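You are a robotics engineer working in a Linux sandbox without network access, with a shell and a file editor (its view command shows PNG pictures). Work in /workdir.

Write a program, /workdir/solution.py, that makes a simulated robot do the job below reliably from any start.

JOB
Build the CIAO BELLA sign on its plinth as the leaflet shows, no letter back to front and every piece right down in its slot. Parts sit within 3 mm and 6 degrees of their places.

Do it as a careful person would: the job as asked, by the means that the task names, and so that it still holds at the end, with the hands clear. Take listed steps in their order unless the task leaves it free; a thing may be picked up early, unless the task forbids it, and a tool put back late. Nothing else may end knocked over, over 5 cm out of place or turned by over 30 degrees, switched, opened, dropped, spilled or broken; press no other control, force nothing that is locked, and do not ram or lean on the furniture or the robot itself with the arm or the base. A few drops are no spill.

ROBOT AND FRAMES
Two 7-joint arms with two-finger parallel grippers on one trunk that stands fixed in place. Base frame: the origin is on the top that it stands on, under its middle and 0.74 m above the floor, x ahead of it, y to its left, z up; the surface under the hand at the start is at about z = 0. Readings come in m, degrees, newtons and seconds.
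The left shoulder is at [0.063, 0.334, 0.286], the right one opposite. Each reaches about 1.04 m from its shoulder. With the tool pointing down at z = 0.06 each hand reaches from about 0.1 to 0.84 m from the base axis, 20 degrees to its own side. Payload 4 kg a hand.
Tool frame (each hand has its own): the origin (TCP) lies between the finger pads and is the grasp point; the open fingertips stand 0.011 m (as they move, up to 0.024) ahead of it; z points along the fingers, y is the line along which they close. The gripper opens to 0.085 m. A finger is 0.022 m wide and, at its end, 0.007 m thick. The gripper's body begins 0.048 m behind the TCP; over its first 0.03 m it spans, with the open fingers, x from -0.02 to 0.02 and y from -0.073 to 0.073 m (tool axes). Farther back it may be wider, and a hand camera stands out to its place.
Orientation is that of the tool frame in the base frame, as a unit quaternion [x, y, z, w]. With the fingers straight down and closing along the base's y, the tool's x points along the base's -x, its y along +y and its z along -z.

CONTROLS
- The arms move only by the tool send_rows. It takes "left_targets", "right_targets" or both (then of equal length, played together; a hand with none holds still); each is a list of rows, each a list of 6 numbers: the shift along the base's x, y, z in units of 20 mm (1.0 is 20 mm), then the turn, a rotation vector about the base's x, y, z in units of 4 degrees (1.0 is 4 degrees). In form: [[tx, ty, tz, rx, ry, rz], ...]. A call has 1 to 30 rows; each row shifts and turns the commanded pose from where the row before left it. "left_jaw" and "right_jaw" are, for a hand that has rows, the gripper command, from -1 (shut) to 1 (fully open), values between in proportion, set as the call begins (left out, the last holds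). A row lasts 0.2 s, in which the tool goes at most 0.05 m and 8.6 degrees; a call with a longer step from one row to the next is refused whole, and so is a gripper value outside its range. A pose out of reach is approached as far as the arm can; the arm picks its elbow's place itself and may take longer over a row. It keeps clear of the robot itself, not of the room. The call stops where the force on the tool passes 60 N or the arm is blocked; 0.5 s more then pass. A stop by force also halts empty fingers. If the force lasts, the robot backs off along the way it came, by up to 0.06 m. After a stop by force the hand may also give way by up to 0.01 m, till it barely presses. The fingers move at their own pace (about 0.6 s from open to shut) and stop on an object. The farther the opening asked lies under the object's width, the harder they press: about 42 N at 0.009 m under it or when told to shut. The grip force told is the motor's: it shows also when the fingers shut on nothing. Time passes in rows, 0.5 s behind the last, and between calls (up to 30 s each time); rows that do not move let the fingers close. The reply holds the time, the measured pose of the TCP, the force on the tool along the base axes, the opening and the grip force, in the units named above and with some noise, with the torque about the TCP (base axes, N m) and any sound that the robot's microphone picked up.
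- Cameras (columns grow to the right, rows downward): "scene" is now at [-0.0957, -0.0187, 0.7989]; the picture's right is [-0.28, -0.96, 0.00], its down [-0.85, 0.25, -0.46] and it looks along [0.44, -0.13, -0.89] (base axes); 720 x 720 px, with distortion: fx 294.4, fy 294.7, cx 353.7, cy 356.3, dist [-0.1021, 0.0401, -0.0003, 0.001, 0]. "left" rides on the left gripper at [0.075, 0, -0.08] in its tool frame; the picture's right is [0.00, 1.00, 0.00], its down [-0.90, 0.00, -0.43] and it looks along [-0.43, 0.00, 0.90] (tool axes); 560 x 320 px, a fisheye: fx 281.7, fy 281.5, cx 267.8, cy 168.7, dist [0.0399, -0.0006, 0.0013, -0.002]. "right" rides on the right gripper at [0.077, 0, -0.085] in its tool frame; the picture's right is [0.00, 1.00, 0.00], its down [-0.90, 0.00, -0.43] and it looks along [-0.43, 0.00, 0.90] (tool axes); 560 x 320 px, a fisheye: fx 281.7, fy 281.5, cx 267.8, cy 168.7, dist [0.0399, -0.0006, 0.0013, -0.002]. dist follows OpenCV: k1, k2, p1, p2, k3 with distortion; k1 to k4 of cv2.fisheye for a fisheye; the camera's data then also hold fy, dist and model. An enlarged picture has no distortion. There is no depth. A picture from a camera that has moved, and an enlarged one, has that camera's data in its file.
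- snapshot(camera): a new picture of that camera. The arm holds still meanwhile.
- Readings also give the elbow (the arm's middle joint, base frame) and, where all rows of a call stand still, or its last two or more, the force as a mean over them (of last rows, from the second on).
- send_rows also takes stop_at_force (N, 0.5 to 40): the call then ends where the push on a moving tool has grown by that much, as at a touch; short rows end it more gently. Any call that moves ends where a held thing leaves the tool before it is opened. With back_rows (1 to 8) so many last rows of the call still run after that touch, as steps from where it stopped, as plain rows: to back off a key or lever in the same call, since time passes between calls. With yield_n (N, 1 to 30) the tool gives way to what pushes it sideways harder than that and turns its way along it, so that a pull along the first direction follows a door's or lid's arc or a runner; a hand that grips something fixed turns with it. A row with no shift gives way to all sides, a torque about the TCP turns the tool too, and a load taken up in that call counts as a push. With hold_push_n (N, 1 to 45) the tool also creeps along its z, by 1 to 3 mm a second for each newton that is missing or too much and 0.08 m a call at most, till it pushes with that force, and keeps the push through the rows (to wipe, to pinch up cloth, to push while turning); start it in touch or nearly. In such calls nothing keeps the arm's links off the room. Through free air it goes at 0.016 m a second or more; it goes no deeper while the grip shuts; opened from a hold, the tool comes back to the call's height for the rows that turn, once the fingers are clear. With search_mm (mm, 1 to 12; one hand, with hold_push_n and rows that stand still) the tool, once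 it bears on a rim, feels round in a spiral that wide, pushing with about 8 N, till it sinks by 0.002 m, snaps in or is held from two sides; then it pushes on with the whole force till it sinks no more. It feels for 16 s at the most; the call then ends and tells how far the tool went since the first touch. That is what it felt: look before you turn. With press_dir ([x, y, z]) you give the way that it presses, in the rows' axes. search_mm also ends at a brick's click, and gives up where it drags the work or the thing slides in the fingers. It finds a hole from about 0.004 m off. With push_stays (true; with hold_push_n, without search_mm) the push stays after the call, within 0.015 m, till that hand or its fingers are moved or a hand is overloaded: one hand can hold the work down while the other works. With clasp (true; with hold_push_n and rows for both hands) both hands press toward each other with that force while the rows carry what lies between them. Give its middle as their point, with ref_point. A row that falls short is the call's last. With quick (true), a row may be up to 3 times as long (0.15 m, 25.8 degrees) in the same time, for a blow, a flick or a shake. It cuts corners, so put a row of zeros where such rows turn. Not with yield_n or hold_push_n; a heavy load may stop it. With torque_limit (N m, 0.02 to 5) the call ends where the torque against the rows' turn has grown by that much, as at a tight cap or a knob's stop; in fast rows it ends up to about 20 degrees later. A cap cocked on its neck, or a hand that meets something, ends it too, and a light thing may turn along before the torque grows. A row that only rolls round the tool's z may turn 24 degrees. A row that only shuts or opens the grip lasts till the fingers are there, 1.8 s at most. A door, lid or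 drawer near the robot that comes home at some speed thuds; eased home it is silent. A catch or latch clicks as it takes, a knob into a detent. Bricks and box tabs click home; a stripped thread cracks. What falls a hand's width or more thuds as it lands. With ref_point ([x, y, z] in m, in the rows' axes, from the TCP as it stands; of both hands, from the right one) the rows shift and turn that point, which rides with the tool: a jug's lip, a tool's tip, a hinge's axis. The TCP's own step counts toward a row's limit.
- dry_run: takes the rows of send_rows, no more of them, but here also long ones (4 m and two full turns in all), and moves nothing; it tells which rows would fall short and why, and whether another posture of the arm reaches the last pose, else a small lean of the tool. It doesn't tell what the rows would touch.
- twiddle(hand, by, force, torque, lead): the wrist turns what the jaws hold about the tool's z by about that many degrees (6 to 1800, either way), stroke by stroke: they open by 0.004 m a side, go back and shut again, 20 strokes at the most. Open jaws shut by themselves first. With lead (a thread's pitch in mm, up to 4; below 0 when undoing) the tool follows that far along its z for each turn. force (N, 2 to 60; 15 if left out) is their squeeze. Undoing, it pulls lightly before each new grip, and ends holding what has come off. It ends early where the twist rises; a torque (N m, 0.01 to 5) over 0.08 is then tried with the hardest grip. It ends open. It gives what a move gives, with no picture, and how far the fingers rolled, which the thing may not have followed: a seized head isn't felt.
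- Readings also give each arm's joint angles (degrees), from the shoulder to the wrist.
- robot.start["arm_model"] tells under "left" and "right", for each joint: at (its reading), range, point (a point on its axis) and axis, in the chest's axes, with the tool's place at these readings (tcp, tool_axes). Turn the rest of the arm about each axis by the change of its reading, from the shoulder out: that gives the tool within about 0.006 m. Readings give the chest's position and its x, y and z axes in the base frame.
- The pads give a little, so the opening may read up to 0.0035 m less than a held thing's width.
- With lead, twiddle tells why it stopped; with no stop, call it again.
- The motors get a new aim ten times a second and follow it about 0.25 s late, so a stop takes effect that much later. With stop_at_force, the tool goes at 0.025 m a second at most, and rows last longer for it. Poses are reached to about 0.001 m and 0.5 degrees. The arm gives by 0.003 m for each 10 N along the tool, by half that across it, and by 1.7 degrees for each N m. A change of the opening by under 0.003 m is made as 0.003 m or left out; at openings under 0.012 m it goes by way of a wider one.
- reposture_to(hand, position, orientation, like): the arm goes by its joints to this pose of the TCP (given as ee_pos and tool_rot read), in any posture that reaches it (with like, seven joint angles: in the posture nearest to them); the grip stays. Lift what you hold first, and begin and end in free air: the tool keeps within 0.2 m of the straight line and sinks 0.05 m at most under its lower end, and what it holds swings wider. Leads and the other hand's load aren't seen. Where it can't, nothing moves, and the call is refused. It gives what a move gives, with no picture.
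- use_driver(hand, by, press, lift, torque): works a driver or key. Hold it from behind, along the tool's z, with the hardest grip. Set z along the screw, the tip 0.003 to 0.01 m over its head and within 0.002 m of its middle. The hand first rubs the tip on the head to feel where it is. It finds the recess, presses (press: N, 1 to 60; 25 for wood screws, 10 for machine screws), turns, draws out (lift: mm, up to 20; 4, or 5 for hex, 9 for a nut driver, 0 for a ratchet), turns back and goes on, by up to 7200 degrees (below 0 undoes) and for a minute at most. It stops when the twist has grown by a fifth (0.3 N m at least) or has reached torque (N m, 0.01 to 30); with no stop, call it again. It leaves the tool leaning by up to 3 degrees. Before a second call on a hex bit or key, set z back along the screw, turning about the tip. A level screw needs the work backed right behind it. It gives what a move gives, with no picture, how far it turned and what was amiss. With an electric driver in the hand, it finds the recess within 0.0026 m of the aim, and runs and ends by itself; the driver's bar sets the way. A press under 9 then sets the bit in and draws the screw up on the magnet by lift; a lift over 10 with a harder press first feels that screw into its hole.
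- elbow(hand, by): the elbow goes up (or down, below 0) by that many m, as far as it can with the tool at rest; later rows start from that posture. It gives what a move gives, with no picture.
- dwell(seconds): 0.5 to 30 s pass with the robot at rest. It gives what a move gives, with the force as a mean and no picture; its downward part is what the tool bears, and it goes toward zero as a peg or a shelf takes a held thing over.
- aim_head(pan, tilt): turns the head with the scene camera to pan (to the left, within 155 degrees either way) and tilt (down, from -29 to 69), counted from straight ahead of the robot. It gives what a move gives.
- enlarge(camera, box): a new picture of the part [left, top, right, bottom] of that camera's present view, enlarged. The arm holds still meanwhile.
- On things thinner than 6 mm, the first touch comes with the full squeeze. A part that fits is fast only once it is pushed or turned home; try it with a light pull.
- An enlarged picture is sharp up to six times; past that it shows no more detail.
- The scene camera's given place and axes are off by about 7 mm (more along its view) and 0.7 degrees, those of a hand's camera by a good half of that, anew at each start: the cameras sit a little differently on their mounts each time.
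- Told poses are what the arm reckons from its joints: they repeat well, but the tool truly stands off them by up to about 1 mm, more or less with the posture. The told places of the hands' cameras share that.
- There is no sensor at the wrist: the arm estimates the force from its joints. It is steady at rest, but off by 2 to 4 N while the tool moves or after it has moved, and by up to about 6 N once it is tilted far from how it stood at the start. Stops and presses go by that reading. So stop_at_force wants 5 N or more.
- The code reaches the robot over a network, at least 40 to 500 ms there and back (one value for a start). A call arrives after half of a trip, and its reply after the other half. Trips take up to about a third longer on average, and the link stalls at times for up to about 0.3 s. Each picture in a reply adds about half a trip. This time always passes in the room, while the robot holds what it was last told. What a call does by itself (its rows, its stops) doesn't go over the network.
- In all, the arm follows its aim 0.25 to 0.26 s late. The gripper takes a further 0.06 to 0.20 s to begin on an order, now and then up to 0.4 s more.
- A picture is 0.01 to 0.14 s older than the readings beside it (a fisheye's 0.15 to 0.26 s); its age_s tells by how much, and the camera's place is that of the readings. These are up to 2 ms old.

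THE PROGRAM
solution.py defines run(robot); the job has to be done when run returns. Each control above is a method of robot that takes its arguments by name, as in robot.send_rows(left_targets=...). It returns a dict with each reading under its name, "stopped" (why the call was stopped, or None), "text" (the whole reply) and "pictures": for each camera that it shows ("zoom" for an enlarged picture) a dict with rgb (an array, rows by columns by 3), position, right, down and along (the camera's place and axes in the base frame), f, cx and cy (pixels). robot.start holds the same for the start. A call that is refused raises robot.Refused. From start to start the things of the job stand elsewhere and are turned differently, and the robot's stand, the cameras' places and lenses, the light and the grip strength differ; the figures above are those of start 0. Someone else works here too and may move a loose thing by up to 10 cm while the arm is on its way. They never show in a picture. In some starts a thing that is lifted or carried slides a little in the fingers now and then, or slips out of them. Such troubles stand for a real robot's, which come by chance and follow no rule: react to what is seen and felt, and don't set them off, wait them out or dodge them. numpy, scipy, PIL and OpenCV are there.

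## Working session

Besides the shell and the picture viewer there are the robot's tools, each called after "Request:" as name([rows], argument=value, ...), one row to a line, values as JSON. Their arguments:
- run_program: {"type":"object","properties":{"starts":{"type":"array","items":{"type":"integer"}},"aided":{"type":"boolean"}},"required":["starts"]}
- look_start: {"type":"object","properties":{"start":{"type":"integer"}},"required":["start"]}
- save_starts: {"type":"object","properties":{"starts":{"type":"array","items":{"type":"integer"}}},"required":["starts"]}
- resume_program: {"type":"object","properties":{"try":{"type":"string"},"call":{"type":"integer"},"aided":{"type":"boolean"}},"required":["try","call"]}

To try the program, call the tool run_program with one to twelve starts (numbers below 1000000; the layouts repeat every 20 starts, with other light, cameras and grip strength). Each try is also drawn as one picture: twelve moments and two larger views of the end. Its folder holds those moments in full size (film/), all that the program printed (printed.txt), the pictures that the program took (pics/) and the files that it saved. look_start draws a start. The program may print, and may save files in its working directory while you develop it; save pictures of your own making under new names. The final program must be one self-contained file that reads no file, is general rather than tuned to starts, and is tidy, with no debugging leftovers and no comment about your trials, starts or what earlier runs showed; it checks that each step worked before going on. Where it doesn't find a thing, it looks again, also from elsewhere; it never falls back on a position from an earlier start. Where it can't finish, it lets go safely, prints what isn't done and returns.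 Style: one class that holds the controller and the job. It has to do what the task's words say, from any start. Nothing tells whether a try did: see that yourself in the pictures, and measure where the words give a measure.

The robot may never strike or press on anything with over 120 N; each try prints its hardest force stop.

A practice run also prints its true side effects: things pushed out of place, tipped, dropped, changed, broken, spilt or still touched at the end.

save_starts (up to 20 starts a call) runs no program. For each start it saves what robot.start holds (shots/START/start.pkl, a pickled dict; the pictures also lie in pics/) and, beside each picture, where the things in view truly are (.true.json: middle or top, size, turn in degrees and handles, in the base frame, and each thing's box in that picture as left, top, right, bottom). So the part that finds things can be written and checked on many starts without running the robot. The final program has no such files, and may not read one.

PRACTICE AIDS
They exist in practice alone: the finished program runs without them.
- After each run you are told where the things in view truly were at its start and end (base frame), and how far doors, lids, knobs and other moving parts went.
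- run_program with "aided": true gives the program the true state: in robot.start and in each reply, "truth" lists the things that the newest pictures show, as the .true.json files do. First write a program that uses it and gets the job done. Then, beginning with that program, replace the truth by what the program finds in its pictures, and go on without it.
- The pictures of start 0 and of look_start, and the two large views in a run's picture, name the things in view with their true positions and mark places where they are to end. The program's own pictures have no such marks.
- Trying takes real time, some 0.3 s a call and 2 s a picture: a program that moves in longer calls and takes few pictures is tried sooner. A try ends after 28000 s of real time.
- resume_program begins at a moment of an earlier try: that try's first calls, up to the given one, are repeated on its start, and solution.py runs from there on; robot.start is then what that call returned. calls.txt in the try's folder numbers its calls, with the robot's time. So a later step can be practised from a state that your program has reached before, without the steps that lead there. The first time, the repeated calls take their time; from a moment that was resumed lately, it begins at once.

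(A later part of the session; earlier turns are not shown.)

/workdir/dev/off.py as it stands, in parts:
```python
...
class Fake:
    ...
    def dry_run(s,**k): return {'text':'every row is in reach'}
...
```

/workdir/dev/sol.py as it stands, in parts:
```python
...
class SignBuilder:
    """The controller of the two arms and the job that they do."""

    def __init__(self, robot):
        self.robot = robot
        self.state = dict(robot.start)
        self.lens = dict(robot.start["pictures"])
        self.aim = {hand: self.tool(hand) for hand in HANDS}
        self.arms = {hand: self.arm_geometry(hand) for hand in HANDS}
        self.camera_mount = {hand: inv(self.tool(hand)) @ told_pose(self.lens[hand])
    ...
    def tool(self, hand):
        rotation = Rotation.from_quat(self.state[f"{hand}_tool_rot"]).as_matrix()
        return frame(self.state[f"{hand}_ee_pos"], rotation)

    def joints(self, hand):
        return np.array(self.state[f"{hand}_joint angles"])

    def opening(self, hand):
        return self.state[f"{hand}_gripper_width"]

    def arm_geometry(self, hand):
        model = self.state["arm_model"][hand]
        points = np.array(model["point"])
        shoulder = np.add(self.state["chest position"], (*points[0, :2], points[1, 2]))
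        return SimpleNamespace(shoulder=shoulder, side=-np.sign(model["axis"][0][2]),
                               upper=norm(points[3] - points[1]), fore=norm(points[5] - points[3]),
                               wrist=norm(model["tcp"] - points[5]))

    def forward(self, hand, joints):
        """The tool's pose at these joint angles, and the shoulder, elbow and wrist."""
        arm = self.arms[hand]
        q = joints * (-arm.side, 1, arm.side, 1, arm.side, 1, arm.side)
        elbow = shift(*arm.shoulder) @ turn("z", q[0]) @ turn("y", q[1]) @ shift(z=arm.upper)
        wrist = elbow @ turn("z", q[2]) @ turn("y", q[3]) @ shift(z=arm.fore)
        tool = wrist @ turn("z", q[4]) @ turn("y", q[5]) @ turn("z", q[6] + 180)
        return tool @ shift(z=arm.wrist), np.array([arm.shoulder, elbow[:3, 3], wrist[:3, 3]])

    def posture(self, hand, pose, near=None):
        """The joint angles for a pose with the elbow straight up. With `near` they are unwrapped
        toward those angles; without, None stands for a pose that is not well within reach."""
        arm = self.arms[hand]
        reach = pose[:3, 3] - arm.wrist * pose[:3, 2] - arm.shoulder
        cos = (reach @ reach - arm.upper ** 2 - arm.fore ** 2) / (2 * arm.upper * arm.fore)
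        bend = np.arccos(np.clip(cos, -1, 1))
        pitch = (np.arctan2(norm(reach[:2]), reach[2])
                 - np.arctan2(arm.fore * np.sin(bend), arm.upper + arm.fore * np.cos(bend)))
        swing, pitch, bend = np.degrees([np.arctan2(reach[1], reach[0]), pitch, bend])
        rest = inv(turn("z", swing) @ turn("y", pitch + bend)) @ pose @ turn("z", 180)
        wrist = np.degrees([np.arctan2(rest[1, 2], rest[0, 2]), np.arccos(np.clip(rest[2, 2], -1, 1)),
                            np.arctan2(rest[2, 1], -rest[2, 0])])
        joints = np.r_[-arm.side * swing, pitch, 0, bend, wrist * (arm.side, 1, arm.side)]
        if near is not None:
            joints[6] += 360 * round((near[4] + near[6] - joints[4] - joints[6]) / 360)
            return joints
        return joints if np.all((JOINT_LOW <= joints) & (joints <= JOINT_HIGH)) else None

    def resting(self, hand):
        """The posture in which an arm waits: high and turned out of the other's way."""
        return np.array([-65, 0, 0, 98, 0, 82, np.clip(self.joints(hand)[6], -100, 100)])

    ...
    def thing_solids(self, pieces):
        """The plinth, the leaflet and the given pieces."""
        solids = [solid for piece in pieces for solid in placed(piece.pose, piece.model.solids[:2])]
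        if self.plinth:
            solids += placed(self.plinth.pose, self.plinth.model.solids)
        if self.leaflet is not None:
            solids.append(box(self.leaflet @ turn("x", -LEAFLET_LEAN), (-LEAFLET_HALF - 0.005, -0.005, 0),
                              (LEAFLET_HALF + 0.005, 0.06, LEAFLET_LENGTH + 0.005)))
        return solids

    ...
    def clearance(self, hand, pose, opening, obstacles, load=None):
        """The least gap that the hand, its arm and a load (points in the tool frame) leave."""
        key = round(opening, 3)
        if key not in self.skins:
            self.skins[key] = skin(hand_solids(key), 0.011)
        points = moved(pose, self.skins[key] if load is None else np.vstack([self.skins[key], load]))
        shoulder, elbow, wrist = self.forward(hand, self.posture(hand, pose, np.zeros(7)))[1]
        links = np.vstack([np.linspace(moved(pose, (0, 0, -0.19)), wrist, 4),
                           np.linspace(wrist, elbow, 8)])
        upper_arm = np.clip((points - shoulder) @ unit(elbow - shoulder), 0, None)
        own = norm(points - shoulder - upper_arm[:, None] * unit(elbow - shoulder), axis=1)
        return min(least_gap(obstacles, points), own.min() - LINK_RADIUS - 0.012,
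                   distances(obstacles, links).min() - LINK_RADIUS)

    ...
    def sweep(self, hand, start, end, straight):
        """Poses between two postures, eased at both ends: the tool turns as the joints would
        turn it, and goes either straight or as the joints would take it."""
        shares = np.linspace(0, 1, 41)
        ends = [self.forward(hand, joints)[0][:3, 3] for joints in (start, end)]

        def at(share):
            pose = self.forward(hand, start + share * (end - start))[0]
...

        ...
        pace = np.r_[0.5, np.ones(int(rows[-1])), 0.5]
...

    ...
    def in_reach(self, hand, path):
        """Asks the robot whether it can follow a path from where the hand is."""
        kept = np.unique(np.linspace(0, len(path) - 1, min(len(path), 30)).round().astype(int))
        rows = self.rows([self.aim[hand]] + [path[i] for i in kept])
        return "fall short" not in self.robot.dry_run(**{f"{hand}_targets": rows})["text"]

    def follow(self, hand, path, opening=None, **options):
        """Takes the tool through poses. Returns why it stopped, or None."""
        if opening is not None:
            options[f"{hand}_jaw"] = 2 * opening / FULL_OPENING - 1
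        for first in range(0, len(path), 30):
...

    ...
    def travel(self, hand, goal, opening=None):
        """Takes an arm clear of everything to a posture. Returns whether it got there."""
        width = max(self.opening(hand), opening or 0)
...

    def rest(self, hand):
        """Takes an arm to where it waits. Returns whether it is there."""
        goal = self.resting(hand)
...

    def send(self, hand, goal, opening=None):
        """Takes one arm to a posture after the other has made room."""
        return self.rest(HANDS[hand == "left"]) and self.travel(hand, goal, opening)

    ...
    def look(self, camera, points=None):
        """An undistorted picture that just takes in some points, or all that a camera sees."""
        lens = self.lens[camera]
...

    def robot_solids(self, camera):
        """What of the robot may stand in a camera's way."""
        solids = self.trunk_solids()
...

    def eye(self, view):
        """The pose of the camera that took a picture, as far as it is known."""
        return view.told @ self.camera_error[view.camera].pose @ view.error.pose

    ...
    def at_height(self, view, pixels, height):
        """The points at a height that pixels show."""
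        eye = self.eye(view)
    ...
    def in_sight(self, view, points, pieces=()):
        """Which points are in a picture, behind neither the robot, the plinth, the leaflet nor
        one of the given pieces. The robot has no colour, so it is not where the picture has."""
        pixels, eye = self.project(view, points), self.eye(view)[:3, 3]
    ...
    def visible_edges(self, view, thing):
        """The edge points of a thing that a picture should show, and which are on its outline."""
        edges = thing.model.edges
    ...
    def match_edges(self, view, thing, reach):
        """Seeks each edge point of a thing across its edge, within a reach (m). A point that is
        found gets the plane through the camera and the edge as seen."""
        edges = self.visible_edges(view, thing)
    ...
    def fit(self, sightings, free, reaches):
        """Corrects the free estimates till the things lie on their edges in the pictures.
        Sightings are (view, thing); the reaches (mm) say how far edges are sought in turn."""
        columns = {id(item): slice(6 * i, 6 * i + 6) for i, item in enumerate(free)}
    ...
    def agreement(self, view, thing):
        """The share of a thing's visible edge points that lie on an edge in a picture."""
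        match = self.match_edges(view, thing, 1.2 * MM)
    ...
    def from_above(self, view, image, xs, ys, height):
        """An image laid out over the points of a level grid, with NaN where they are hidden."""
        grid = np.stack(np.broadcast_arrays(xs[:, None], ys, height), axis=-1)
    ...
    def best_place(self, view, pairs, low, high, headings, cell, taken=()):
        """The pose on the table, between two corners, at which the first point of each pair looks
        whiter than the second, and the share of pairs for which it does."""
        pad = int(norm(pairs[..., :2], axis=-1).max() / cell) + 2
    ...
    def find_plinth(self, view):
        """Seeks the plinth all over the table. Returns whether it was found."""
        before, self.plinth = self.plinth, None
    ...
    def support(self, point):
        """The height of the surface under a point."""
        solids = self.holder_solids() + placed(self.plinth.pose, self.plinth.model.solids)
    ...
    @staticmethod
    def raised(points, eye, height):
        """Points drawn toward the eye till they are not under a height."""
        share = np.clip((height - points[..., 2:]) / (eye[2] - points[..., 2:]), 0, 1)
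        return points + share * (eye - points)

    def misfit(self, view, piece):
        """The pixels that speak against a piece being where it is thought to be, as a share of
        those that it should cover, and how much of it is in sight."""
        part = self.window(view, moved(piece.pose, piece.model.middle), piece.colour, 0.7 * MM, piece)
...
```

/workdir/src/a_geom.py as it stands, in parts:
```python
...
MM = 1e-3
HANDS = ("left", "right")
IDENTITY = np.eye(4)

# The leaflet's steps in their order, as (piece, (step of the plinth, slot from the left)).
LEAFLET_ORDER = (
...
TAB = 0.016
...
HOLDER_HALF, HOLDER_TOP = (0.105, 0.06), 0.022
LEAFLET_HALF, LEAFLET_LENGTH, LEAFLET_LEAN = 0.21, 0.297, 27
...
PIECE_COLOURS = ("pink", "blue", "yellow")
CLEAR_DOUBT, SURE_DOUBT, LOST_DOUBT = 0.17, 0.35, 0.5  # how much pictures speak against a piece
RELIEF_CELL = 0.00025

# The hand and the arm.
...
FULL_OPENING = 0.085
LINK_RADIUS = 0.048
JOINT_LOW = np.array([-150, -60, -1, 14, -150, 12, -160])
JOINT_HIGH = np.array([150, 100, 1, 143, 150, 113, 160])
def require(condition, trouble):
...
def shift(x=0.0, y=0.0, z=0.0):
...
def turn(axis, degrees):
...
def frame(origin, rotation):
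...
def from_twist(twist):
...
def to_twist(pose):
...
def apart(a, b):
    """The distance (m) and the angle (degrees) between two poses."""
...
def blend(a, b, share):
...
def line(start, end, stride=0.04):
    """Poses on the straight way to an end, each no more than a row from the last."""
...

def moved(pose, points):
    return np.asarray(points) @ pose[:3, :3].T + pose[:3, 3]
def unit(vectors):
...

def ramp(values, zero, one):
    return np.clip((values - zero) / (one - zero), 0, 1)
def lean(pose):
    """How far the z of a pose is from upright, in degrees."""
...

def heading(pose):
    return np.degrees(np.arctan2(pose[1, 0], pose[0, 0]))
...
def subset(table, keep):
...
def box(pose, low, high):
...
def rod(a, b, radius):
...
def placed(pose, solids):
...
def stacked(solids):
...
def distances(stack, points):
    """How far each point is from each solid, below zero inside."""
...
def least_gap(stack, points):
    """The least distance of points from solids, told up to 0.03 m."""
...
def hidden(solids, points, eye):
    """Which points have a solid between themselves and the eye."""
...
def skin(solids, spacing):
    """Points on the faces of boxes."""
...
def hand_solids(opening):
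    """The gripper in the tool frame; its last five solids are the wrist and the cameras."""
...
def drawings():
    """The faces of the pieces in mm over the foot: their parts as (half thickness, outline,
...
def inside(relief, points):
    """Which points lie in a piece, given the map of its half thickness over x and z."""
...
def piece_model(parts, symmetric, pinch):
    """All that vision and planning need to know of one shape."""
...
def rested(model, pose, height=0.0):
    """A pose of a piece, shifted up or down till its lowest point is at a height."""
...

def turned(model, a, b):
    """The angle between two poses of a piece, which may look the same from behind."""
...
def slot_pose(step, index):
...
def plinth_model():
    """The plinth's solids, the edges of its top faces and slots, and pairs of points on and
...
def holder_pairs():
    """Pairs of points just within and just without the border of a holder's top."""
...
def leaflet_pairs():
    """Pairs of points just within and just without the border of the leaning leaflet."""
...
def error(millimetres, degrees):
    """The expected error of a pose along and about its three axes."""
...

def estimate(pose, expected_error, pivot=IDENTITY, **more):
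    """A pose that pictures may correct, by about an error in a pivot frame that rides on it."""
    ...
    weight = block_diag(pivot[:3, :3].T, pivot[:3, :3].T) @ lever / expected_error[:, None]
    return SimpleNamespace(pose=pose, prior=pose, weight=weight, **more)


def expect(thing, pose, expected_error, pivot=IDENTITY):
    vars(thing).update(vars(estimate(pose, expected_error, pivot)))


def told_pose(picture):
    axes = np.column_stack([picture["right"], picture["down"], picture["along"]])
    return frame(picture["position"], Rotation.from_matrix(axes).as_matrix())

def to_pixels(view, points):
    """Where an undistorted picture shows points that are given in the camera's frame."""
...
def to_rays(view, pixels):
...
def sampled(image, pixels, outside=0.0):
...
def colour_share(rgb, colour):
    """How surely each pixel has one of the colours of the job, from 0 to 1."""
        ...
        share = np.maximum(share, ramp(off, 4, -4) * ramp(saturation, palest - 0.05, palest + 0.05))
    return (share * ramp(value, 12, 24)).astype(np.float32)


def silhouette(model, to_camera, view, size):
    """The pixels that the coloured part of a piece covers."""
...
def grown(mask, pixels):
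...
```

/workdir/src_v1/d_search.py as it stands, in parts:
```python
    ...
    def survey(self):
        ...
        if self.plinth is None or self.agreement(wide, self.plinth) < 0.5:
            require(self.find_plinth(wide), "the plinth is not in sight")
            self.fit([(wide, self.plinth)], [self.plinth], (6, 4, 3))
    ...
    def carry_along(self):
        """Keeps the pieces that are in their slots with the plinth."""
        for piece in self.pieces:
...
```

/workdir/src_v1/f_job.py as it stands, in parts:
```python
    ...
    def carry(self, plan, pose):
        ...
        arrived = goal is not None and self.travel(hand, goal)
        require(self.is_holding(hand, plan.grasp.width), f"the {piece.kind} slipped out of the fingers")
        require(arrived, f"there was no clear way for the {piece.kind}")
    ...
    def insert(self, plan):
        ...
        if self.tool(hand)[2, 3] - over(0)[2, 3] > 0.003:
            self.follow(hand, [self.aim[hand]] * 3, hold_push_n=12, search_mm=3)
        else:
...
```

```bash
cd /workdir && cat > src/b_motion.py <<'E'


class SignBuilder:
    """The controller of the two arms and the job that they do."""

    def __init__(self, robot):
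        self.robot = robot
        self.state = dict(robot.start)
        self.lens = dict(robot.start["pictures"])
        self.aim = {hand: self.tool(hand) for hand in HANDS}
        self.arms = {hand: self.arm_geometry(hand) for hand in HANDS}
        self.camera_mount = {hand: inv(self.tool(hand)) @ told_pose(self.lens[hand])
                             for hand in HANDS}
        self.camera_error = {hand: estimate(IDENTITY, error((4, 4, 9), 0.45)) for hand in HANDS}
        self.camera_error["scene"] = estimate(IDENTITY, error((7, 7, 14), 0.7))
        self.models = {shape: piece_model(*drawing) for shape, drawing in drawings().items()}
        self.skins = {}
        self.table = self.plinth = self.leaflet = None
        self.holders, self.pieces = [], []
        self.held = None  # the piece in a hand, with that hand, its grasp and its true grip
        self.lost_at = None  # where a piece was last missed

    # The arms.

    def tool(self, hand):
        rotation = Rotation.from_quat(self.state[f"{hand}_tool_rot"]).as_matrix()
        return frame(self.state[f"{hand}_ee_pos"], rotation)

    def joints(self, hand):
        return np.array(self.state[f"{hand}_joint angles"])

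    def opening(self, hand):
        return self.state[f"{hand}_gripper_width"]

    def arm_geometry(self, hand):
        model = self.state["arm_model"][hand]
        points = np.array(model["point"])
        shoulder = np.add(self.state["chest position"], (*points[0, :2], points[1, 2]))
        return SimpleNamespace(shoulder=shoulder, side=-np.sign(model["axis"][0][2]),
                               upper=norm(points[3] - points[1]), fore=norm(points[5] - points[3]),
                               wrist=norm(model["tcp"] - points[5]))

    def forward(self, hand, joints):
        """The tool's pose at these joint angles, and the shoulder, elbow and wrist."""
        arm = self.arms[hand]
        q = joints * (-arm.side, 1, arm.side, 1, arm.side, 1, arm.side)
        elbow = shift(*arm.shoulder) @ turn("z", q[0]) @ turn("y", q[1]) @ shift(z=arm.upper)
        wrist = elbow @ turn("z", q[2]) @ turn("y", q[3]) @ shift(z=arm.fore)
        tool = wrist @ turn("z", q[4]) @ turn("y", q[5]) @ turn("z", q[6] + 180)
        return tool @ shift(z=arm.wrist), np.array([arm.shoulder, elbow[:3, 3], wrist[:3, 3]])

    def posture(self, hand, pose, near=None):
        """The joint angles for a pose with the elbow straight up. With `near` they are unwrapped
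        toward those angles; without, None stands for a pose that is not well within reach."""
        arm = self.arms[hand]
        reach = pose[:3, 3] - arm.wrist * pose[:3, 2] - arm.shoulder
        cos = (reach @ reach - arm.upper ** 2 - arm.fore ** 2) / (2 * arm.upper * arm.fore)
        bend = np.arccos(np.clip(cos, -1, 1))
        pitch = (np.arctan2(norm(reach[:2]), reach[2])
                 - np.arctan2(arm.fore * np.sin(bend), arm.upper + arm.fore * np.cos(bend)))
        swing, pitch, bend = np.degrees([np.arctan2(reach[1], reach[0]), pitch, bend])
        rest = turn("y", -pitch - bend) @ turn("z", -swing) @ pose @ turn("z", 180)
        twist, roll = np.degrees(np.arctan2((rest[1, 2], rest[2, 1]), (rest[0, 2], -rest[2, 0])))
        joints = np.array([-arm.side * swing, pitch, 0, bend,
                           arm.side * twist, lean(rest), arm.side * roll])
        if near is not None:
            joints[6] += 360 * round((near[4] + near[6] - joints[4] - joints[6]) / 360)
            return joints
        return joints if np.all((JOINT_LOW <= joints) & (joints <= JOINT_HIGH)) else None

    def resting(self, hand):
        """The posture in which an arm waits: high and turned out of the other's way."""
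        return np.array([-65, 0, 0, 98, 0, 82, np.clip(self.joints(hand)[6], -100, 100)])

    # What is in the way.

    def arm_solids(self, hand, joints):
        tool, points = self.forward(hand, joints)
        links = [rod(a, b, LINK_RADIUS) for a, b in pairwise([*points, moved(tool, (0, 0, -0.19))])]
        swing = shift(*points[0]) @ turn("z", -self.arms[hand].side * joints[0])
        return links + [box(swing, (-0.046, -0.075, -0.09), (0.046, 0.075, 0.05))]

    def trunk_solids(self):
        bases = [rod(arm.shoulder * (1, 1, 0), arm.shoulder, LINK_RADIUS)
                 for arm in self.arms.values()]
        return bases + [rod((0, 0, 0), (0, 0, 0.09), 0.048),
                        rod((-0.01, 0, 0.1), (-0.1, 0, 0.66), 0.022),
                        box(IDENTITY, (-0.06, -0.03, 0.05), (0.075, 0.03, 0.14))]

    def thing_solids(self, pieces=()):
        """The plinth, the leaflet and the given pieces."""
        solids = [solid for piece in pieces for solid in placed(piece.pose, piece.model.solids)]
        if self.plinth:
            solids += placed(self.plinth.pose, self.plinth.model.solids)
        if self.leaflet is not None:
            sheet = self.leaflet @ turn("x", -LEAFLET_LEAN)
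            solids.append(box(sheet, (-LEAFLET_HALF - 0.005, -0.005, 0),
                              (LEAFLET_HALF + 0.005, 0.06, LEAFLET_LENGTH + 0.005)))
        return solids

    def holder_solids(self):
        return [box(pose, (*np.negative(HOLDER_HALF), 0), (*HOLDER_HALF, HOLDER_TOP))
                for pose in self.holders]

    def others(self, piece):
        return [other for other in self.pieces if other is not piece]

    def obstacles(self, hand, piece=None, other_resting=True):
        """All that a hand has to keep clear of, but for a piece that it works on. Till the table
        has been seen, that is whatever is lower than the leaflet."""
        room = [box(IDENTITY, (-2, -2, -1), (2, 2, 0 if self.table else LEAFLET_LENGTH))]
        if self.table:
            room += [box(IDENTITY, (self.table.far, -2, 0), (2, 2, 2)),
                     box(IDENTITY, (-2, -2, 0), (2, self.table.right - 0.1, 0.28))]
        other = HANDS[hand == "left"]
        joints = self.resting(other) if other_resting else self.joints(other)
        robot = self.trunk_solids() + self.arm_solids(other, joints) + [
            box(self.forward(other, joints)[0], (-0.053, -0.074, -0.17), (0.097, 0.074, 0.025))]
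        return stacked(room + self.holder_solids() + self.thing_solids(self.others(piece))
                       + [(pose, half, radius + 0.008) for pose, half, radius in robot])

    def clearance(self, hand, pose, opening, obstacles, load=NO_POINTS):
        """The least gap that the hand, its arm and a load (points in the tool frame) leave."""
        key = round(opening, 3)
        if key not in self.skins:
            self.skins[key] = skin(hand_solids(key), 0.011)
        points = moved(pose, np.vstack([self.skins[key], load]))
        shoulder, elbow, wrist = self.forward(hand, self.posture(hand, pose, np.zeros(7)))[1]
        links = np.vstack([np.linspace(moved(pose, (0, 0, -0.19)), wrist, 4),
                           np.linspace(wrist, elbow, 8)])
        upper_arm = unit(elbow - shoulder)
        along = np.maximum((points - shoulder) @ upper_arm, 0)
        own = norm(points - shoulder - along[:, None] * upper_arm, axis=1)
        return min(least_gap(obstacles, points), own.min() - LINK_RADIUS - 0.012,
                   distances(obstacles, links).min() - LINK_RADIUS)

    # Finding a way.

    def sweep(self, hand, start, end, straight):
        """Poses between two postures, eased at both ends: the tool turns as the joints would
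        turn it, and goes either straight or as the joints would take it."""
        shares = np.linspace(0, 1, 41)
        first, last = (self.forward(hand, joints)[0][:3, 3] for joints in (start, end))

        def at(share):
            pose = self.forward(hand, start + share * (end - start))[0]
            return frame(first + share * (last - first), pose[:3, :3]) if straight else pose

        steps = [apart(a, b) for a, b in pairwise(map(at, shares))]
        rows = np.r_[0, np.cumsum([max(d / 0.042, a / 7.8, 1e-6) for d, a in steps])]
        pace = np.r_[0.5, np.ones(int(rows[-1])), 0.5]
        return list(map(at, np.interp(np.cumsum(pace) / pace.sum() * rows[-1], rows, shares)))

    def paths(self, hand, start, joints, goal):
        """Ways that an arm can take from a pose and its joint angles to a posture: the direct
        one, and then ever higher ones."""
        end = self.forward(hand, goal)[0]
        for height in (0, 0.18, 0.21, 0.24, 0.27, 0.31, 0.35, 0.4):
            up, over = (shift(z=max(0, height - pose[2, 3])) @ pose for pose in (start, end))
            rise = line(start, up) if height > start[2, 3] else []
            sink = line(over, end) if height > end[2, 3] else []
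            first, last = self.posture(hand, up, joints), self.posture(hand, over, goal)
            if ((rise or sink or height == 0) and first[3] > 5
                    and all(self.posture(hand, pose) is not None for pose in sink)):
                across = self.sweep(hand, first, last, True)
                if all(8 < q[3] < 142 and q[5] > 10 and abs(q[0]) < 150
                       for q in (self.posture(hand, pose, goal) for pose in across)):
                    yield rise + across + sink
                yield rise + self.sweep(hand, first, last, False) + sink

    def route(self, hand, start, joints, goal, *body):
        """The lowest way that keeps a good gap, or failing that a narrow one, or None. The gap
        may shrink further toward tight ends. The body is what `clearance` takes."""
        ends = [(self.clearance(hand, pose, *body), pose[:3, 3])
                for pose in (start, self.forward(hand, goal)[0])]

        def is_clear(pose, margin):
            wanted = [gap - 0.002 + 0.1 * norm(pose[:3, 3] - end) for gap, end in ends]
            return self.clearance(hand, pose, *body) >= min(margin, *wanted)

        for margin in (0.018, 0.006):
            for path in self.paths(hand, start, joints, goal):
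                if all(is_clear(blend(a, b, 0.5), margin) and is_clear(b, margin)
                       for a, b in pairwise([start] + path)):
                    return path
        return None

    # Moving.

    def in_reach(self, hand, path):
        """Asks the robot whether it can follow a path from where the hand is."""
        kept = np.linspace(0, len(path) - 1, min(len(path), 30)).round().astype(int)
        rows = to_rows([self.aim[hand]] + [path[i] for i in kept])
        return "fall short" not in self.robot.dry_run(**{f"{hand}_targets": rows})["text"]

    def note(self, hand, reply):
        """Takes in the readings after a move, and notices when a held piece has gone."""
        self.state.update(reply)
        self.aim[hand] = self.tool(hand)
        piece = self.held
        if piece and piece.hand == hand:
            piece.pose = self.tool(hand) @ piece.grip
            if ("left the tool" in (reply["stopped"] or "")
                    or self.opening(hand) < piece.grasp.width / 3):
                self.held = None
                self.lose(piece, "slipped out of the fingers")

    def follow(self, hand, path, opening=None, **options):
        """Takes the tool through poses. Returns why it stopped, or None."""
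        if opening is not None:
            options[f"{hand}_jaw"] = 2 * min(opening / FULL_OPENING, 1) - 1
        for first in range(0, len(path), 30):
            part = path[first:first + 30]
            options[f"{hand}_targets"] = to_rows([self.aim[hand]] + part)
            reply = self.robot.send_rows(**options)
            self.note(hand, reply)
            if reply["stopped"]:
                return reply["stopped"]
            if "hold_push_n" not in options and apart(part[-1], self.tool(hand))[0] < 0.004:
                self.aim[hand] = blend(part[-1], self.tool(hand), 0.3)
        return None

    def slide(self, hand, pose, stride=0.03, **options):
        return self.follow(hand, line(self.aim[hand], pose, stride), **options)

    def stay(self, hand, opening=None, **options):
        """Lets the fingers move, or the tool press, while it goes nowhere."""
        self.follow(hand, [self.aim[hand]] * 3, opening, **options)

    def reposture(self, hand, goal):
        pose = self.forward(hand, goal)[0]
        try:
            reply = self.robot.reposture_to(
                hand=hand, position=pose[:3, 3].tolist(), like=goal.tolist(),
                orientation=Rotation.from_matrix(pose[:3, :3]).as_quat().tolist())
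        except self.robot.Refused:
            return False
        self.note(hand, reply)
        return not reply["stopped"]

    def travel(self, hand, goal, opening=None):
        """Takes an arm clear of everything to a posture. Returns whether it got there."""
        piece = self.held
        load = moved(piece.grip, piece.model.skin) if piece and piece.hand == hand else NO_POINTS
        path = self.route(hand, self.aim[hand], self.joints(hand), goal,
                          max(self.opening(hand), opening or 0),
                          self.obstacles(hand, piece, other_resting=False), load)
        if path is None:
            return False
        if not self.in_reach(hand, path):
            upright = self.posture(hand, self.aim[hand])
            if upright is None or not (self.reposture(hand, upright) and self.in_reach(hand, path)):
                return False
        if self.follow(hand, path, opening):
            return False
        if abs(self.joints(hand)[2]) > 30 or abs(self.joints(hand)[6]) > 168:
            self.reposture(hand, goal)
        return apart(self.tool(hand), path[-1])[0] < 0.005

    def rest(self, hand):
        """Takes an arm to where it waits. Returns whether it is there."""
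        goal = self.resting(hand)
        there = apart(self.tool(hand), self.forward(hand, goal)[0])[0] < 0.03
        return there or self.travel(hand, goal)

    def send(self, hand, goal, opening=None):
        """Takes one arm to a posture after the other has made room."""
        return self.rest(HANDS[hand == "left"]) and self.travel(hand, goal, opening)
E
python3 - <<'E'
import re
p='/workdir/src/a_geom.py'; s=open(p).read()
s=s.replace('IDENTITY = np.eye(4)\n','IDENTITY = np.eye(4)\nNO_POINTS = np.empty((0, 3))\n')
s=s.replace('''def moved(pose, points):''','''def to_rows(path):
    """The rows of send_rows that lead from the first pose of a path through the others."""
    turns = Rotation.from_matrix([b[:3, :3] @ a[:3, :3].T for a, b in pairwise(path)])
    return np.hstack([np.diff([pose[:3, 3] for pose in path], axis=0) / 0.02,
                      turns.as_rotvec(degrees=True) / 4]).tolist()


def moved(pose, points):''')
s=s.replace('''def turned(model, a, b):''','''def on_ground(model, pose, expected_error):
    """An estimate of a loose piece, with its error about its middle along the room's axes."""
    return estimate(pose, expected_error, frame(model.middle, pose[:3, :3].T))


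def turned(model, a, b):''')
s=s.replace('''def expect(thing, pose, expected_error, pivot=IDENTITY):
    vars(thing).update(vars(estimate(pose, expected_error, pivot)))
''','''def expect(thing, guess):
    vars(thing).update(vars(guess))
''')
s=s.replace('''def estimate(pose, expected_error, pivot=IDENTITY, **more):''','''def estimate(pose, expected_error, pivot=IDENTITY):''').replace('weight=weight, **more)','weight=weight)')
s=s.replace('''def silhouette(model, to_camera, view, size):''','''def raised(points, eye, height):
    """Points drawn toward the eye till they are not under a height."""
    share = np.clip((height - points[..., 2:]) / (eye[2] - points[..., 2:]), 0, 1)
    return points + share * (eye - points)


def silhouette(model, to_camera, view, size):''')
s=s.replace('''def heading(pose):''','''def is_level(pose):
    """Whether a piece stands upright or lies flat."""
    return np.abs(pose[2, 1:3]).max() > np.cos(np.radians(3))


def heading(pose):''')
s=s.replace('''def on_ground(''','''def middle_of(piece):
    return moved(piece.pose, piece.model.middle)


def on_ground(''')
open(p,'w').write(s)
E
cat > src/c_vision.py <<'E'

    # Pictures.

    def look(self, camera, points=None):
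        """An undistorted picture that just takes in some points, or all that a camera sees."""
        lens = self.lens[camera]
        size = np.array(lens["rgb"].shape[1::-1])
        middle = half = size / 2
        if points is not None:
            pixels = self.raw_pixels(camera, points)
            half = np.minimum(max(np.ptp(pixels, axis=0).max(), size[0] / 6), size) / 2
            middle = np.clip((pixels.min(axis=0) + pixels.max(axis=0)) / 2, half, size - half)
        corners = [int(value) for value in (*middle - half, *middle + half)]
        picture = self.robot.enlarge(camera=camera, box=corners)["pictures"]["zoom"]
        if camera == "scene":
            lens = lens | {key: picture[key] for key in ("position", "right", "down", "along")}
            self.lens[camera] = lens
        rgb = cv2.GaussianBlur(picture["rgb"].astype(np.float32), (0, 0), 0.8)
        return SimpleNamespace(
            camera=camera, told=told_pose(picture), error=estimate(IDENTITY, error(0.5, 0.1)),
            f=picture["f"], centre=np.array([picture["cx"], picture["cy"]]), rgb=rgb,
            grey=grown((rgb.min(axis=2) > 0.7 * rgb.max(axis=2) - 6).astype(np.uint8), 1),
            solids=self.robot_solids(camera))

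    def raw_pixels(self, camera, points):
        """About where a camera's own, distorted picture shows some points."""
        lens = self.lens[camera]
        told = self.tool(camera) @ self.camera_mount[camera] if camera in HANDS else told_pose(lens)
        local = moved(inv(told @ self.camera_error[camera].pose), points)
        angle = np.arctan2(norm(local[:, :2], axis=1, keepdims=True), local[:, 2:]).clip(0, 1.1)
        off_axis = angle if lens["model"] == "fisheye" else np.tan(angle)
        off_axis *= 1 + lens["dist"][0] * off_axis ** 2 + lens["dist"][1] * off_axis ** 4
        return unit(local[:, :2]) * off_axis * lens["f"] + (lens["cx"], lens["cy"])

    def robot_solids(self, camera):
        """What of the robot may stand in a camera's way."""
        solids = self.trunk_solids()
        for hand in HANDS:
            gripper = hand_solids(self.opening(hand))[:-5 if hand == camera else None]
            solids += self.arm_solids(hand, self.joints(hand)) + placed(self.tool(hand), gripper)
        return solids

    def eye(self, view):
        """The pose of the camera that took a picture, as far as it is known."""
        return view.told @ self.camera_error[view.camera].pose @ view.error.pose

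    def project(self, view, points):
        return to_pixels(view, moved(inv(self.eye(view)), points))

    def in_frame(self, view, points):
        pixels = self.project(view, points)
        return np.all((pixels > 3) & (pixels < len(view.rgb) - 4), axis=1)

    def at_height(self, view, pixels, height):
        """The points at a height that pixels show."""
        eye = self.eye(view)
        rays = to_rays(view, pixels) @ eye[:3, :3].T
        return eye[:3, 3] + rays * (height - eye[2, 3]) / np.minimum(rays[..., 2:], -1e-3)

    def in_sight(self, view, points, pieces=()):
        """Which points are in a picture, behind neither the robot, the plinth, the leaflet nor
        one of the given pieces. The robot has no colour, so it is not where the picture has."""
        seen, eye = self.in_frame(view, points), self.eye(view)[:3, 3]
        columns, rows = self.project(view, points).clip(0, len(view.rgb) - 1).round().astype(int).T
        grey = seen & (view.grey[rows, columns] > 0)
        seen[grey] = ~hidden(view.solids, points[grey], eye)
        things = [(pose, half, -0.001) for pose, half, _ in self.thing_solids(pieces)]
        return seen & ~hidden(things, points, eye) if things else seen

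    # Fitting poses to the edges in pictures.

    def visible_edges(self, view, thing):
        """The edge points of a thing that a picture should show, and which are on its outline."""
        edges = thing.model.edges
        sight = unit(moved(inv(thing.pose), self.eye(view)[:3, 3]) - edges.point)
        first, second = (dot(normal, sight) > 0 for normal in (edges.first, edges.second))
        keep = (first != second) | (first & (dot(edges.first, edges.second) < 0.8))
        keep &= np.abs(dot(edges.along, sight)) < 0.96
        if thing.model.relief is not None:
            march = edges.point[:, None] + sight[:, None] * np.arange(1.5, 70, 1.5)[:, None] * MM
            keep &= ~inside(thing.model.relief, march).any(axis=1)
        keep[keep] = self.in_sight(view, moved(thing.pose, edges.point[keep]), self.others(thing))
        return subset(SimpleNamespace(**vars(edges), outline=first != second), keep)

    def match_edges(self, view, thing, reach):
        """Seeks each edge point of a thing across its edge, within a reach (m). A point that is
        found gets the plane through the camera and the edge as seen."""
        edges = self.visible_edges(view, thing)
        if len(edges.point) == 0:
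            return SimpleNamespace(point=NO_POINTS, plane=NO_POINTS, found=edges.outline, pixel=0)
        to_camera = inv(self.eye(view)) @ thing.pose
        pixels, ahead, away = (to_pixels(view, moved(to_camera, edges.point + 1e-4 * step))
                               for step in (0, edges.along, edges.away))
        along = unit(ahead - pixels)
        across = along[:, ::-1] * (1, -1)
        across *= np.where(dot(across, away - pixels) < 0, -1, 1)[:, None]
        pixel = np.median(moved(to_camera, edges.point)[:, 2]) / view.f
        stride = max(0.5, reach / pixel / 24)
        margin = int(np.ceil(2 / stride)) + 1
        count = int(max(reach / pixel, 2) / stride) + margin
        track = pixels[:, None] + across[:, None] * np.arange(-count, count + 1)[:, None] * stride
        profiles = sum(sampled(view.rgb, track + side * along[:, None]) for side in (-1.5, 0, 1.5))
        offset, found = edge_offsets(profiles / 3, margin, thing.colour, edges.outline)
        seen = pixels + across * offset[:, None] * stride
        plane = unit(np.cross(to_rays(view, seen), to_rays(view, seen + along)))
        return SimpleNamespace(point=edges.point, plane=plane, found=found, pixel=pixel)

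    def edge_equations(self, view, thing, match, free, tolerance):
        """How far matched edge points are off, and how that changes with the free estimates.
        Points that are off by much more than the tolerance count for little."""
        to_camera = inv(self.eye(view)) @ thing.pose
        own, plane = match.point[match.found], match.plane[match.found]
        seen, normal = moved(to_camera, own), plane @ to_camera[:3, :3]
        miss, noise = dot(seen, plane), np.hypot(0.7 * match.pixel, 0.4 * MM)
        weight = 1 / noise / (1 + (miss / max(tolerance, 0.7 * noise)) ** 2)
        by_thing = np.hstack([normal, np.cross(own, normal)])
        by_camera = -np.hstack([plane, np.cross(seen, plane)])
        slopes = [by_thing * (item is thing)
                  + by_camera * (item is view.error or item is self.camera_error[view.camera])
                  for item in free]
        return np.hstack(slopes) * weight[:, None], miss * weight

    def fit(self, views, things, free, reaches):
        """Corrects the free estimates till the things lie on their edges in the pictures.
        The reaches (mm) say how far the edges are sought, round after round."""
        for reach in np.array(reaches) * MM:
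            sightings = [(view, thing, self.match_edges(view, thing, reach))
                         for view, thing in product(views, things)]
            for tolerance in reach * np.array([0.8, 0.4, 0.25]):
                strays = [item.weight @ to_twist(inv(item.prior) @ item.pose) for item in free]
                equations = [(block_diag(*(item.weight for item in free)), np.concatenate(strays))]
                equations += [self.edge_equations(*seen, free, tolerance) for seen in sightings]
                slopes, misses = map(np.concatenate, zip(*equations))
                steps = np.linalg.solve(slopes.T @ slopes, -slopes.T @ misses)
                for item, step in zip(free, steps.reshape(-1, 6)):
                    item.pose = item.pose @ from_twist(step)

    def agreement(self, view, thing):
        """The share of a thing's visible edge points that lie on an edge in a picture."""
        match = self.match_edges(view, thing, 1.2 * MM)
        miss = dot(moved(inv(self.eye(view)) @ thing.pose, match.point), match.plane)
        close = match.found & (np.abs(miss) < 0.5 * MM + 0.5 * match.pixel)
        return close.sum() / max(len(close), 25)

    # Finding the table, the plinth, the leaflet and the holders.

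    def from_above(self, view, image, xs, ys, height):
        """An image laid out over the points of a level grid, with NaN where they are hidden."""
        grid = np.stack(np.broadcast_arrays(xs[:, None], ys, height), axis=-1)
        coarse = grid[1::3, 1::3]
        seen = self.in_sight(view, coarse.reshape(-1, 3)).reshape(coarse.shape[:2])
        seen = cv2.resize(seen.astype(np.uint8), grid.shape[1::-1], interpolation=cv2.INTER_NEAREST)
        return np.where(seen, sampled(image, self.project(view, grid), np.nan), np.nan)

    def best_place(self, view, pairs, low, high, headings, cell, taken=()):
        """The pose on the table, between two corners, at which the first point of each pair looks
        whiter than the second, and the share of pairs for which it does."""
        pad = int(norm(pairs[..., :2], axis=-1).max() / cell) + 2
        counts = (np.subtract(high, low) / cell).astype(int) + 1
        xs, ys = (start + np.arange(-pad, count + pad) * cell for start, count in zip(low, counts))
        whiteness = np.log(view.rgb.min(axis=2) + 10)
        heights = pairs[..., 2].round(4)
        layers = {z: self.from_above(view, whiteness, xs, ys, z + 0.0005)
                  for z in np.unique(heights)}
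        places = np.stack(np.broadcast_arrays(xs[pad:-pad, None], ys[pad:-pad], 0), axis=-1)
        vacant = np.all([norm(places - pose[:3, 3], axis=2) > 0.125 for pose in taken], axis=0)
        results = []
        for angle in headings:
            score = np.zeros(counts, np.float32)
            cells = np.rint(moved(turn("z", angle), pairs)[..., :2] / cell).astype(int) + pad
            for pair, levels in zip(cells, heights):
                white, dark = (layers[z][i:i + counts[0], j:j + counts[1]]
                               for (i, j), z in zip(pair, levels))
                score += cv2.patchNaNs(white - dark, 0).clip(-0.2, 0.4)
            score = cv2.GaussianBlur(score, (0, 0), 0.8) * vacant / 0.4 / len(pairs)
            best = np.unravel_index(np.argmax(score), counts)
            results.append((shift(*places[best]) @ turn("z", angle), score[best]))
        return max(results, key=lambda result: result[1])

    def anywhere(self, view, pairs, headings, cell, taken=()):
        low, high = (0.05, self.table.right + 0.05), (self.table.far - 0.1, self.table.left - 0.05)
        return self.best_place(view, pairs, low, high, headings, cell, taken)

    def find_table(self, view):
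        """Finds how far the wooden top reaches ahead and to either side."""
        xs, ys = np.arange(0.1, 1.1, 0.01), np.arange(-1.2, 1.2, 0.01)
        wood = self.from_above(view, colour_share(view.rgb, "wood"), xs, ys, 0.001)

        def first_bare(rows, places):
            bare = np.nansum(rows, axis=1) < 0.15 * np.sum(np.isfinite(rows), axis=1)
            runs = np.flatnonzero(np.convolve(bare, np.ones(4), "valid") == 4)
            return places[runs[0] if len(runs) else -1]

        left, right = (first_bare(wood[5:50].T[side], ys[side])
                       for side in (np.s_[120:], np.s_[120::-1]))
        far = first_bare(wood[:, (ys > right) & (ys < left)], xs)
        require(far > 0.4 and left - right > 0.6, "the table is not in sight")
        self.table = SimpleNamespace(far=far, left=left, right=right)

    def find_plinth(self, view):
        """Seeks the plinth all over the table."""
        before, self.plinth = self.plinth, None
        plinth = SimpleNamespace(model=plinth_model(), colour="white")
        pose, score = self.anywhere(view, plinth.model.pairs, np.arange(-136, -43, 2), 0.003)
        self.plinth = plinth if score > 0.3 else before
        require(self.plinth is plinth, "the plinth is not in sight")
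        expect(plinth, estimate(pose, error((10, 10, 1), (0.2, 0.2, 3))))
        self.fit([view], [plinth], [plinth], (6, 4, 3))
        self.carry_along()

    def seat(self, slot):
        return self.plinth.pose @ slot_pose(*slot)

    def carry_along(self):
        """Keeps the pieces that are in their slots with the plinth."""
        for piece in self.pieces:
            if piece.slot:
                piece.pose = self.seat(piece.slot)

    def find_leaflet(self, view):
        self.leaflet = None
        pose, score = self.anywhere(view, leaflet_pairs(), np.arange(-130, -49, 2), 0.004)
        self.leaflet = pose if score > 0.15 else None

    def find_holders(self, view):
        self.holders = []
        for _ in range(2):
            pose, score = self.anywhere(view, holder_pairs(), range(0, 180, 4), 0.004, self.holders)
            if score > 0.15:
                self.holders.append(pose)

    def support(self, point):
        """The height of the surface under a point."""
        solids = self.holder_solids() + placed(self.plinth.pose, self.plinth.model.solids)
        return max([0] + [pose[2, 3] + half[2] for pose, half, _ in solids
                          if np.all(np.abs(moved(inv(pose), point)[:2]) < half[:2])])

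    # Recognising a piece.

    def window(self, view, spot, colour, pixel, ignore=None):
        """The part of a picture round a spot, at a given size of pixel (m): where it is open to
        view, not too dark and not taken up by known pieces, and where it has a colour there."""
        size, eye = int(0.18 / pixel), self.eye(view)
        local = moved(inv(eye), spot)
        part = SimpleNamespace(f=local[2] / pixel, centre=size / 2 - local[:2] / pixel, size=size,
                               into=inv(eye))
        rays = to_rays(part, np.stack(np.meshgrid(*[np.arange(size)] * 2), axis=-1))
        rgb = sampled(view.rgb, to_pixels(view, rays))
        coarse = raised(moved(eye, rays[2::4, 2::4] * local[2]), eye[:3, 3], spot[2])
        seen = self.in_sight(view, coarse.reshape(-1, 3)).reshape(coarse.shape[:2]).astype(np.uint8)
        blocked = 1 - cv2.resize(seen, (size, size), interpolation=cv2.INTER_NEAREST)
        for other in set(PIECE_COLOURS) - {colour}:
            blocked |= grown((colour_share(rgb, other) > 0.5).astype(np.uint8), 1)
        for piece in self.others(ignore):
            if norm(piece.pose[:3, 3] - spot) < 0.25:
                blocked |= grown(silhouette(piece.model, part.into @ piece.pose, part, size), 1)
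        part.open = ((1 - blocked) * ramp(rgb.max(axis=2), *DARK)).astype(np.float32)
        part.colour = colour_share(rgb, colour) * (1 - blocked)
        return part

    def misfit(self, view, piece):
        """The pixels that speak against a piece being where it is thought to be, as a share of
        those that it should cover, and how much of it is in sight."""
        part = self.window(view, middle_of(piece), piece.colour, 0.7 * MM, piece)
        shape = silhouette(piece.model, part.into @ piece.pose, part, part.size)
        hull = cv2.fillConvexPoly(np.zeros_like(shape), cv2.convexHull(cv2.findNonZero(shape)), 1)
        lacking = np.sum((1 - grown(1 - shape, 1)) * (part.open - part.colour))
        spilt = np.sum((grown(hull, 5) - grown(shape, 1)) * part.colour)
        shown = np.sum(shape * part.open)
        return (lacking + spilt) / (shown + 1), shown / shape.sum()

    def judge(self, views, piece):
        """Notes how much some pictures speak against a piece, and how much of it they show."""
        misfits, shown = np.transpose([self.misfit(view, piece) for view in views])
        doubts = misfits + [0.5 * (1 - self.agreement(view, piece)) for view in views]
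        piece.doubt, piece.shown = np.average(doubts, weights=shown + 1e-6), shown.max()

    def refit(self, views, piece, guesses):
        """Fits a piece from one guess after another till it clearly suits some pictures, and
        keeps the best fit. The first guess has the benefit of the doubt."""
        results = []
        for guess in guesses:
            expect(piece, guess)
            self.fit(views, [piece], [piece], (6, 4, 3, 2, 1.2))
            self.judge(views, piece)
            results.append((piece.doubt + 0.03 * bool(results), SimpleNamespace(**vars(piece))))
            if piece.doubt < CLEAR_DOUBT:
                break
        expect(piece, min(results, key=lambda result: result[0])[1])

    def matches(self, view, spot, kind, stances):
        """Slides silhouettes over the picture round a spot. Yields a score and a pose for each
        stance, which gives a piece's turn and height."""
        colour, shape = kind.split()
        model, border = self.models[shape], 24
        part, pixel = self.window(view, spot, colour, 1.5 * MM), self.project(view, spot)
        for stance in stances:
            middle = moved(stance, model.middle)
            pose = shift(*self.at_height(view, pixel, middle[2]) - middle) @ stance
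            drawn = silhouette(model, part.into @ pose, part, part.size)
            drawn = drawn[border:-border, border:-border].astype(np.float32)
            score = (cv2.matchTemplate(part.colour, 2.5 * drawn - grown(drawn, 3) / 2, cv2.TM_CCORR)
                     - cv2.matchTemplate(part.open, drawn, cv2.TM_CCORR))
            _, best, _, place = cv2.minMaxLoc(score)
            there = pixel + (np.array(place) - border) * view.f / part.f
            yield best, shift(*self.at_height(view, there, middle[2]) - middle) @ stance

    def stances(self, model, spot, attitude):
        """The turns and heights at which a piece may be found at a spot."""
        ground, round_trip = self.support(spot), 180 if model.symmetric else 360
        if attitude == "upright":
            return [shift(z=max(TAB, ground)) @ turn("z", angle)
                    for angle in range(0, round_trip, 15)]
        if attitude == "flat":
            angles = product(range(0, 360, 15), range(90, round_trip, 180), [0])
        else:
            angles = product(range(0, round_trip, 20), range(-70, 71, 20), range(0, 360, 20))
        return [rested(model, turn("z", a) @ turn("x", b) @ turn("y", c), ground)
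                for a, b, c in angles]

    def recognise(self, view, spot, kinds, attitude):
        """The pieces in an attitude that a patch of colour might be, fitted to a picture."""
        starts, spread, handicap = ATTITUDES[attitude]
        candidates = []
        for kind in kinds:
            colour, shape = kind.split()
            model, taken = self.models[shape], []
            matches = self.matches(view, spot, kind, self.stances(model, spot, attitude))
            for score, pose in sorted(matches, key=lambda match: -match[0]):
                if len(taken) < starts and all(turned(model, pose, other) > 35 for other in taken):
                    taken.append(pose)
                    candidates.append((score, pose, SimpleNamespace(
                        kind=kind, colour=colour, model=model, slot=None, sure=False)))
        candidates.sort(key=lambda candidate: -candidate[0])
        for score, pose, piece in candidates[:starts + 4]:
            if score > 0.55 * candidates[0][0]:
                self.refit([view], piece, [on_ground(piece.model, pose, error(*spread))])
                piece.doubt += handicap
                yield piece
E
python3 - <<'E'
p='/workdir/src/a_geom.py'; s=open(p).read()
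s=s.replace('''def ramp(values''','''def dot(a, b):
    return np.sum(a * b, axis=-1)


def ramp(values''')
s=s.replace('''RELIEF_CELL = 0.00025
''','''DARK = (12, 24)  # the brightness from which a colour begins to show, and shows fully
RELIEF_CELL = 0.00025
ATTITUDES = {  # first guesses for each shape, their error (mm, degrees), and a doubt on top
    "upright": (3, ((10, 10, 3), (0.3, 0.3, 15)), 0.0),
    "flat": (3, ((10, 10, 1.5), (1, 1, 15)), 0.01),
    "leaning": (8, (15, 15), 0.06)}
''')
s=s.replace('ramp(value, 12, 24)','ramp(value, *DARK)')
s=s.replace('''def raised(''','''def edge_offsets(profiles, margin, colour, outline):
    """Where in each run of pixels a thing of a colour has its edge, counted from the middle, and
    whether it shows one. The runs lead outward and have a margin at both ends."""
    slope = gaussian_filter1d(profiles, 1.5, axis=1, order=1)[:, margin:-margin]
    inner, outer = profiles[:, :-2 * margin], profiles[:, 2 * margin:]
    if colour == "white":
        fitting = ramp(inner.min(axis=2) / (inner.max(axis=2) + 1), 0.5, 0.62)
        sharpness, contrast = -slope[..., 2], (inner - outer)[..., 2] / (inner[..., 2] + 20)
    else:
        share = colour_share(profiles, colour)
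        own, beyond = share[:, :-2 * margin], share[:, 2 * margin:]
        fitting = own * np.where(outline[:, None], 1 - 0.75 * beyond, beyond)
        sharpness = norm(slope, axis=2)
        contrast = norm(inner - outer, axis=2) / (norm(inner, axis=2) + 30)
    rows, last = np.arange(len(profiles)), slope.shape[1] - 1
    nearness = 1 - 0.5 * np.linspace(-1, 1, last + 1) ** 2
    best = np.argmax(np.maximum(sharpness, 0) * fitting * nearness, axis=1)
    for _ in range(3):
        nearby = np.clip(best[:, None] + (-1, 0, 1), 0, last)
        best = nearby[rows, np.argmax(sharpness[rows[:, None], nearby], axis=1)]
    before, peak, after = (sharpness[rows, np.clip(best + i, 0, last)] for i in (-1, 0, 1))
    exact = best + 0.5 * (after - before) / np.maximum(2 * peak - before - after, 1e-6)
    found = ((fitting * contrast)[rows, best] > 0.035) & (best > 0) & (best < last)
    return exact.clip(0, last) - last / 2, found


def raised(''')
open(p,'w').write(s)
E
```

```text
(no output)
```

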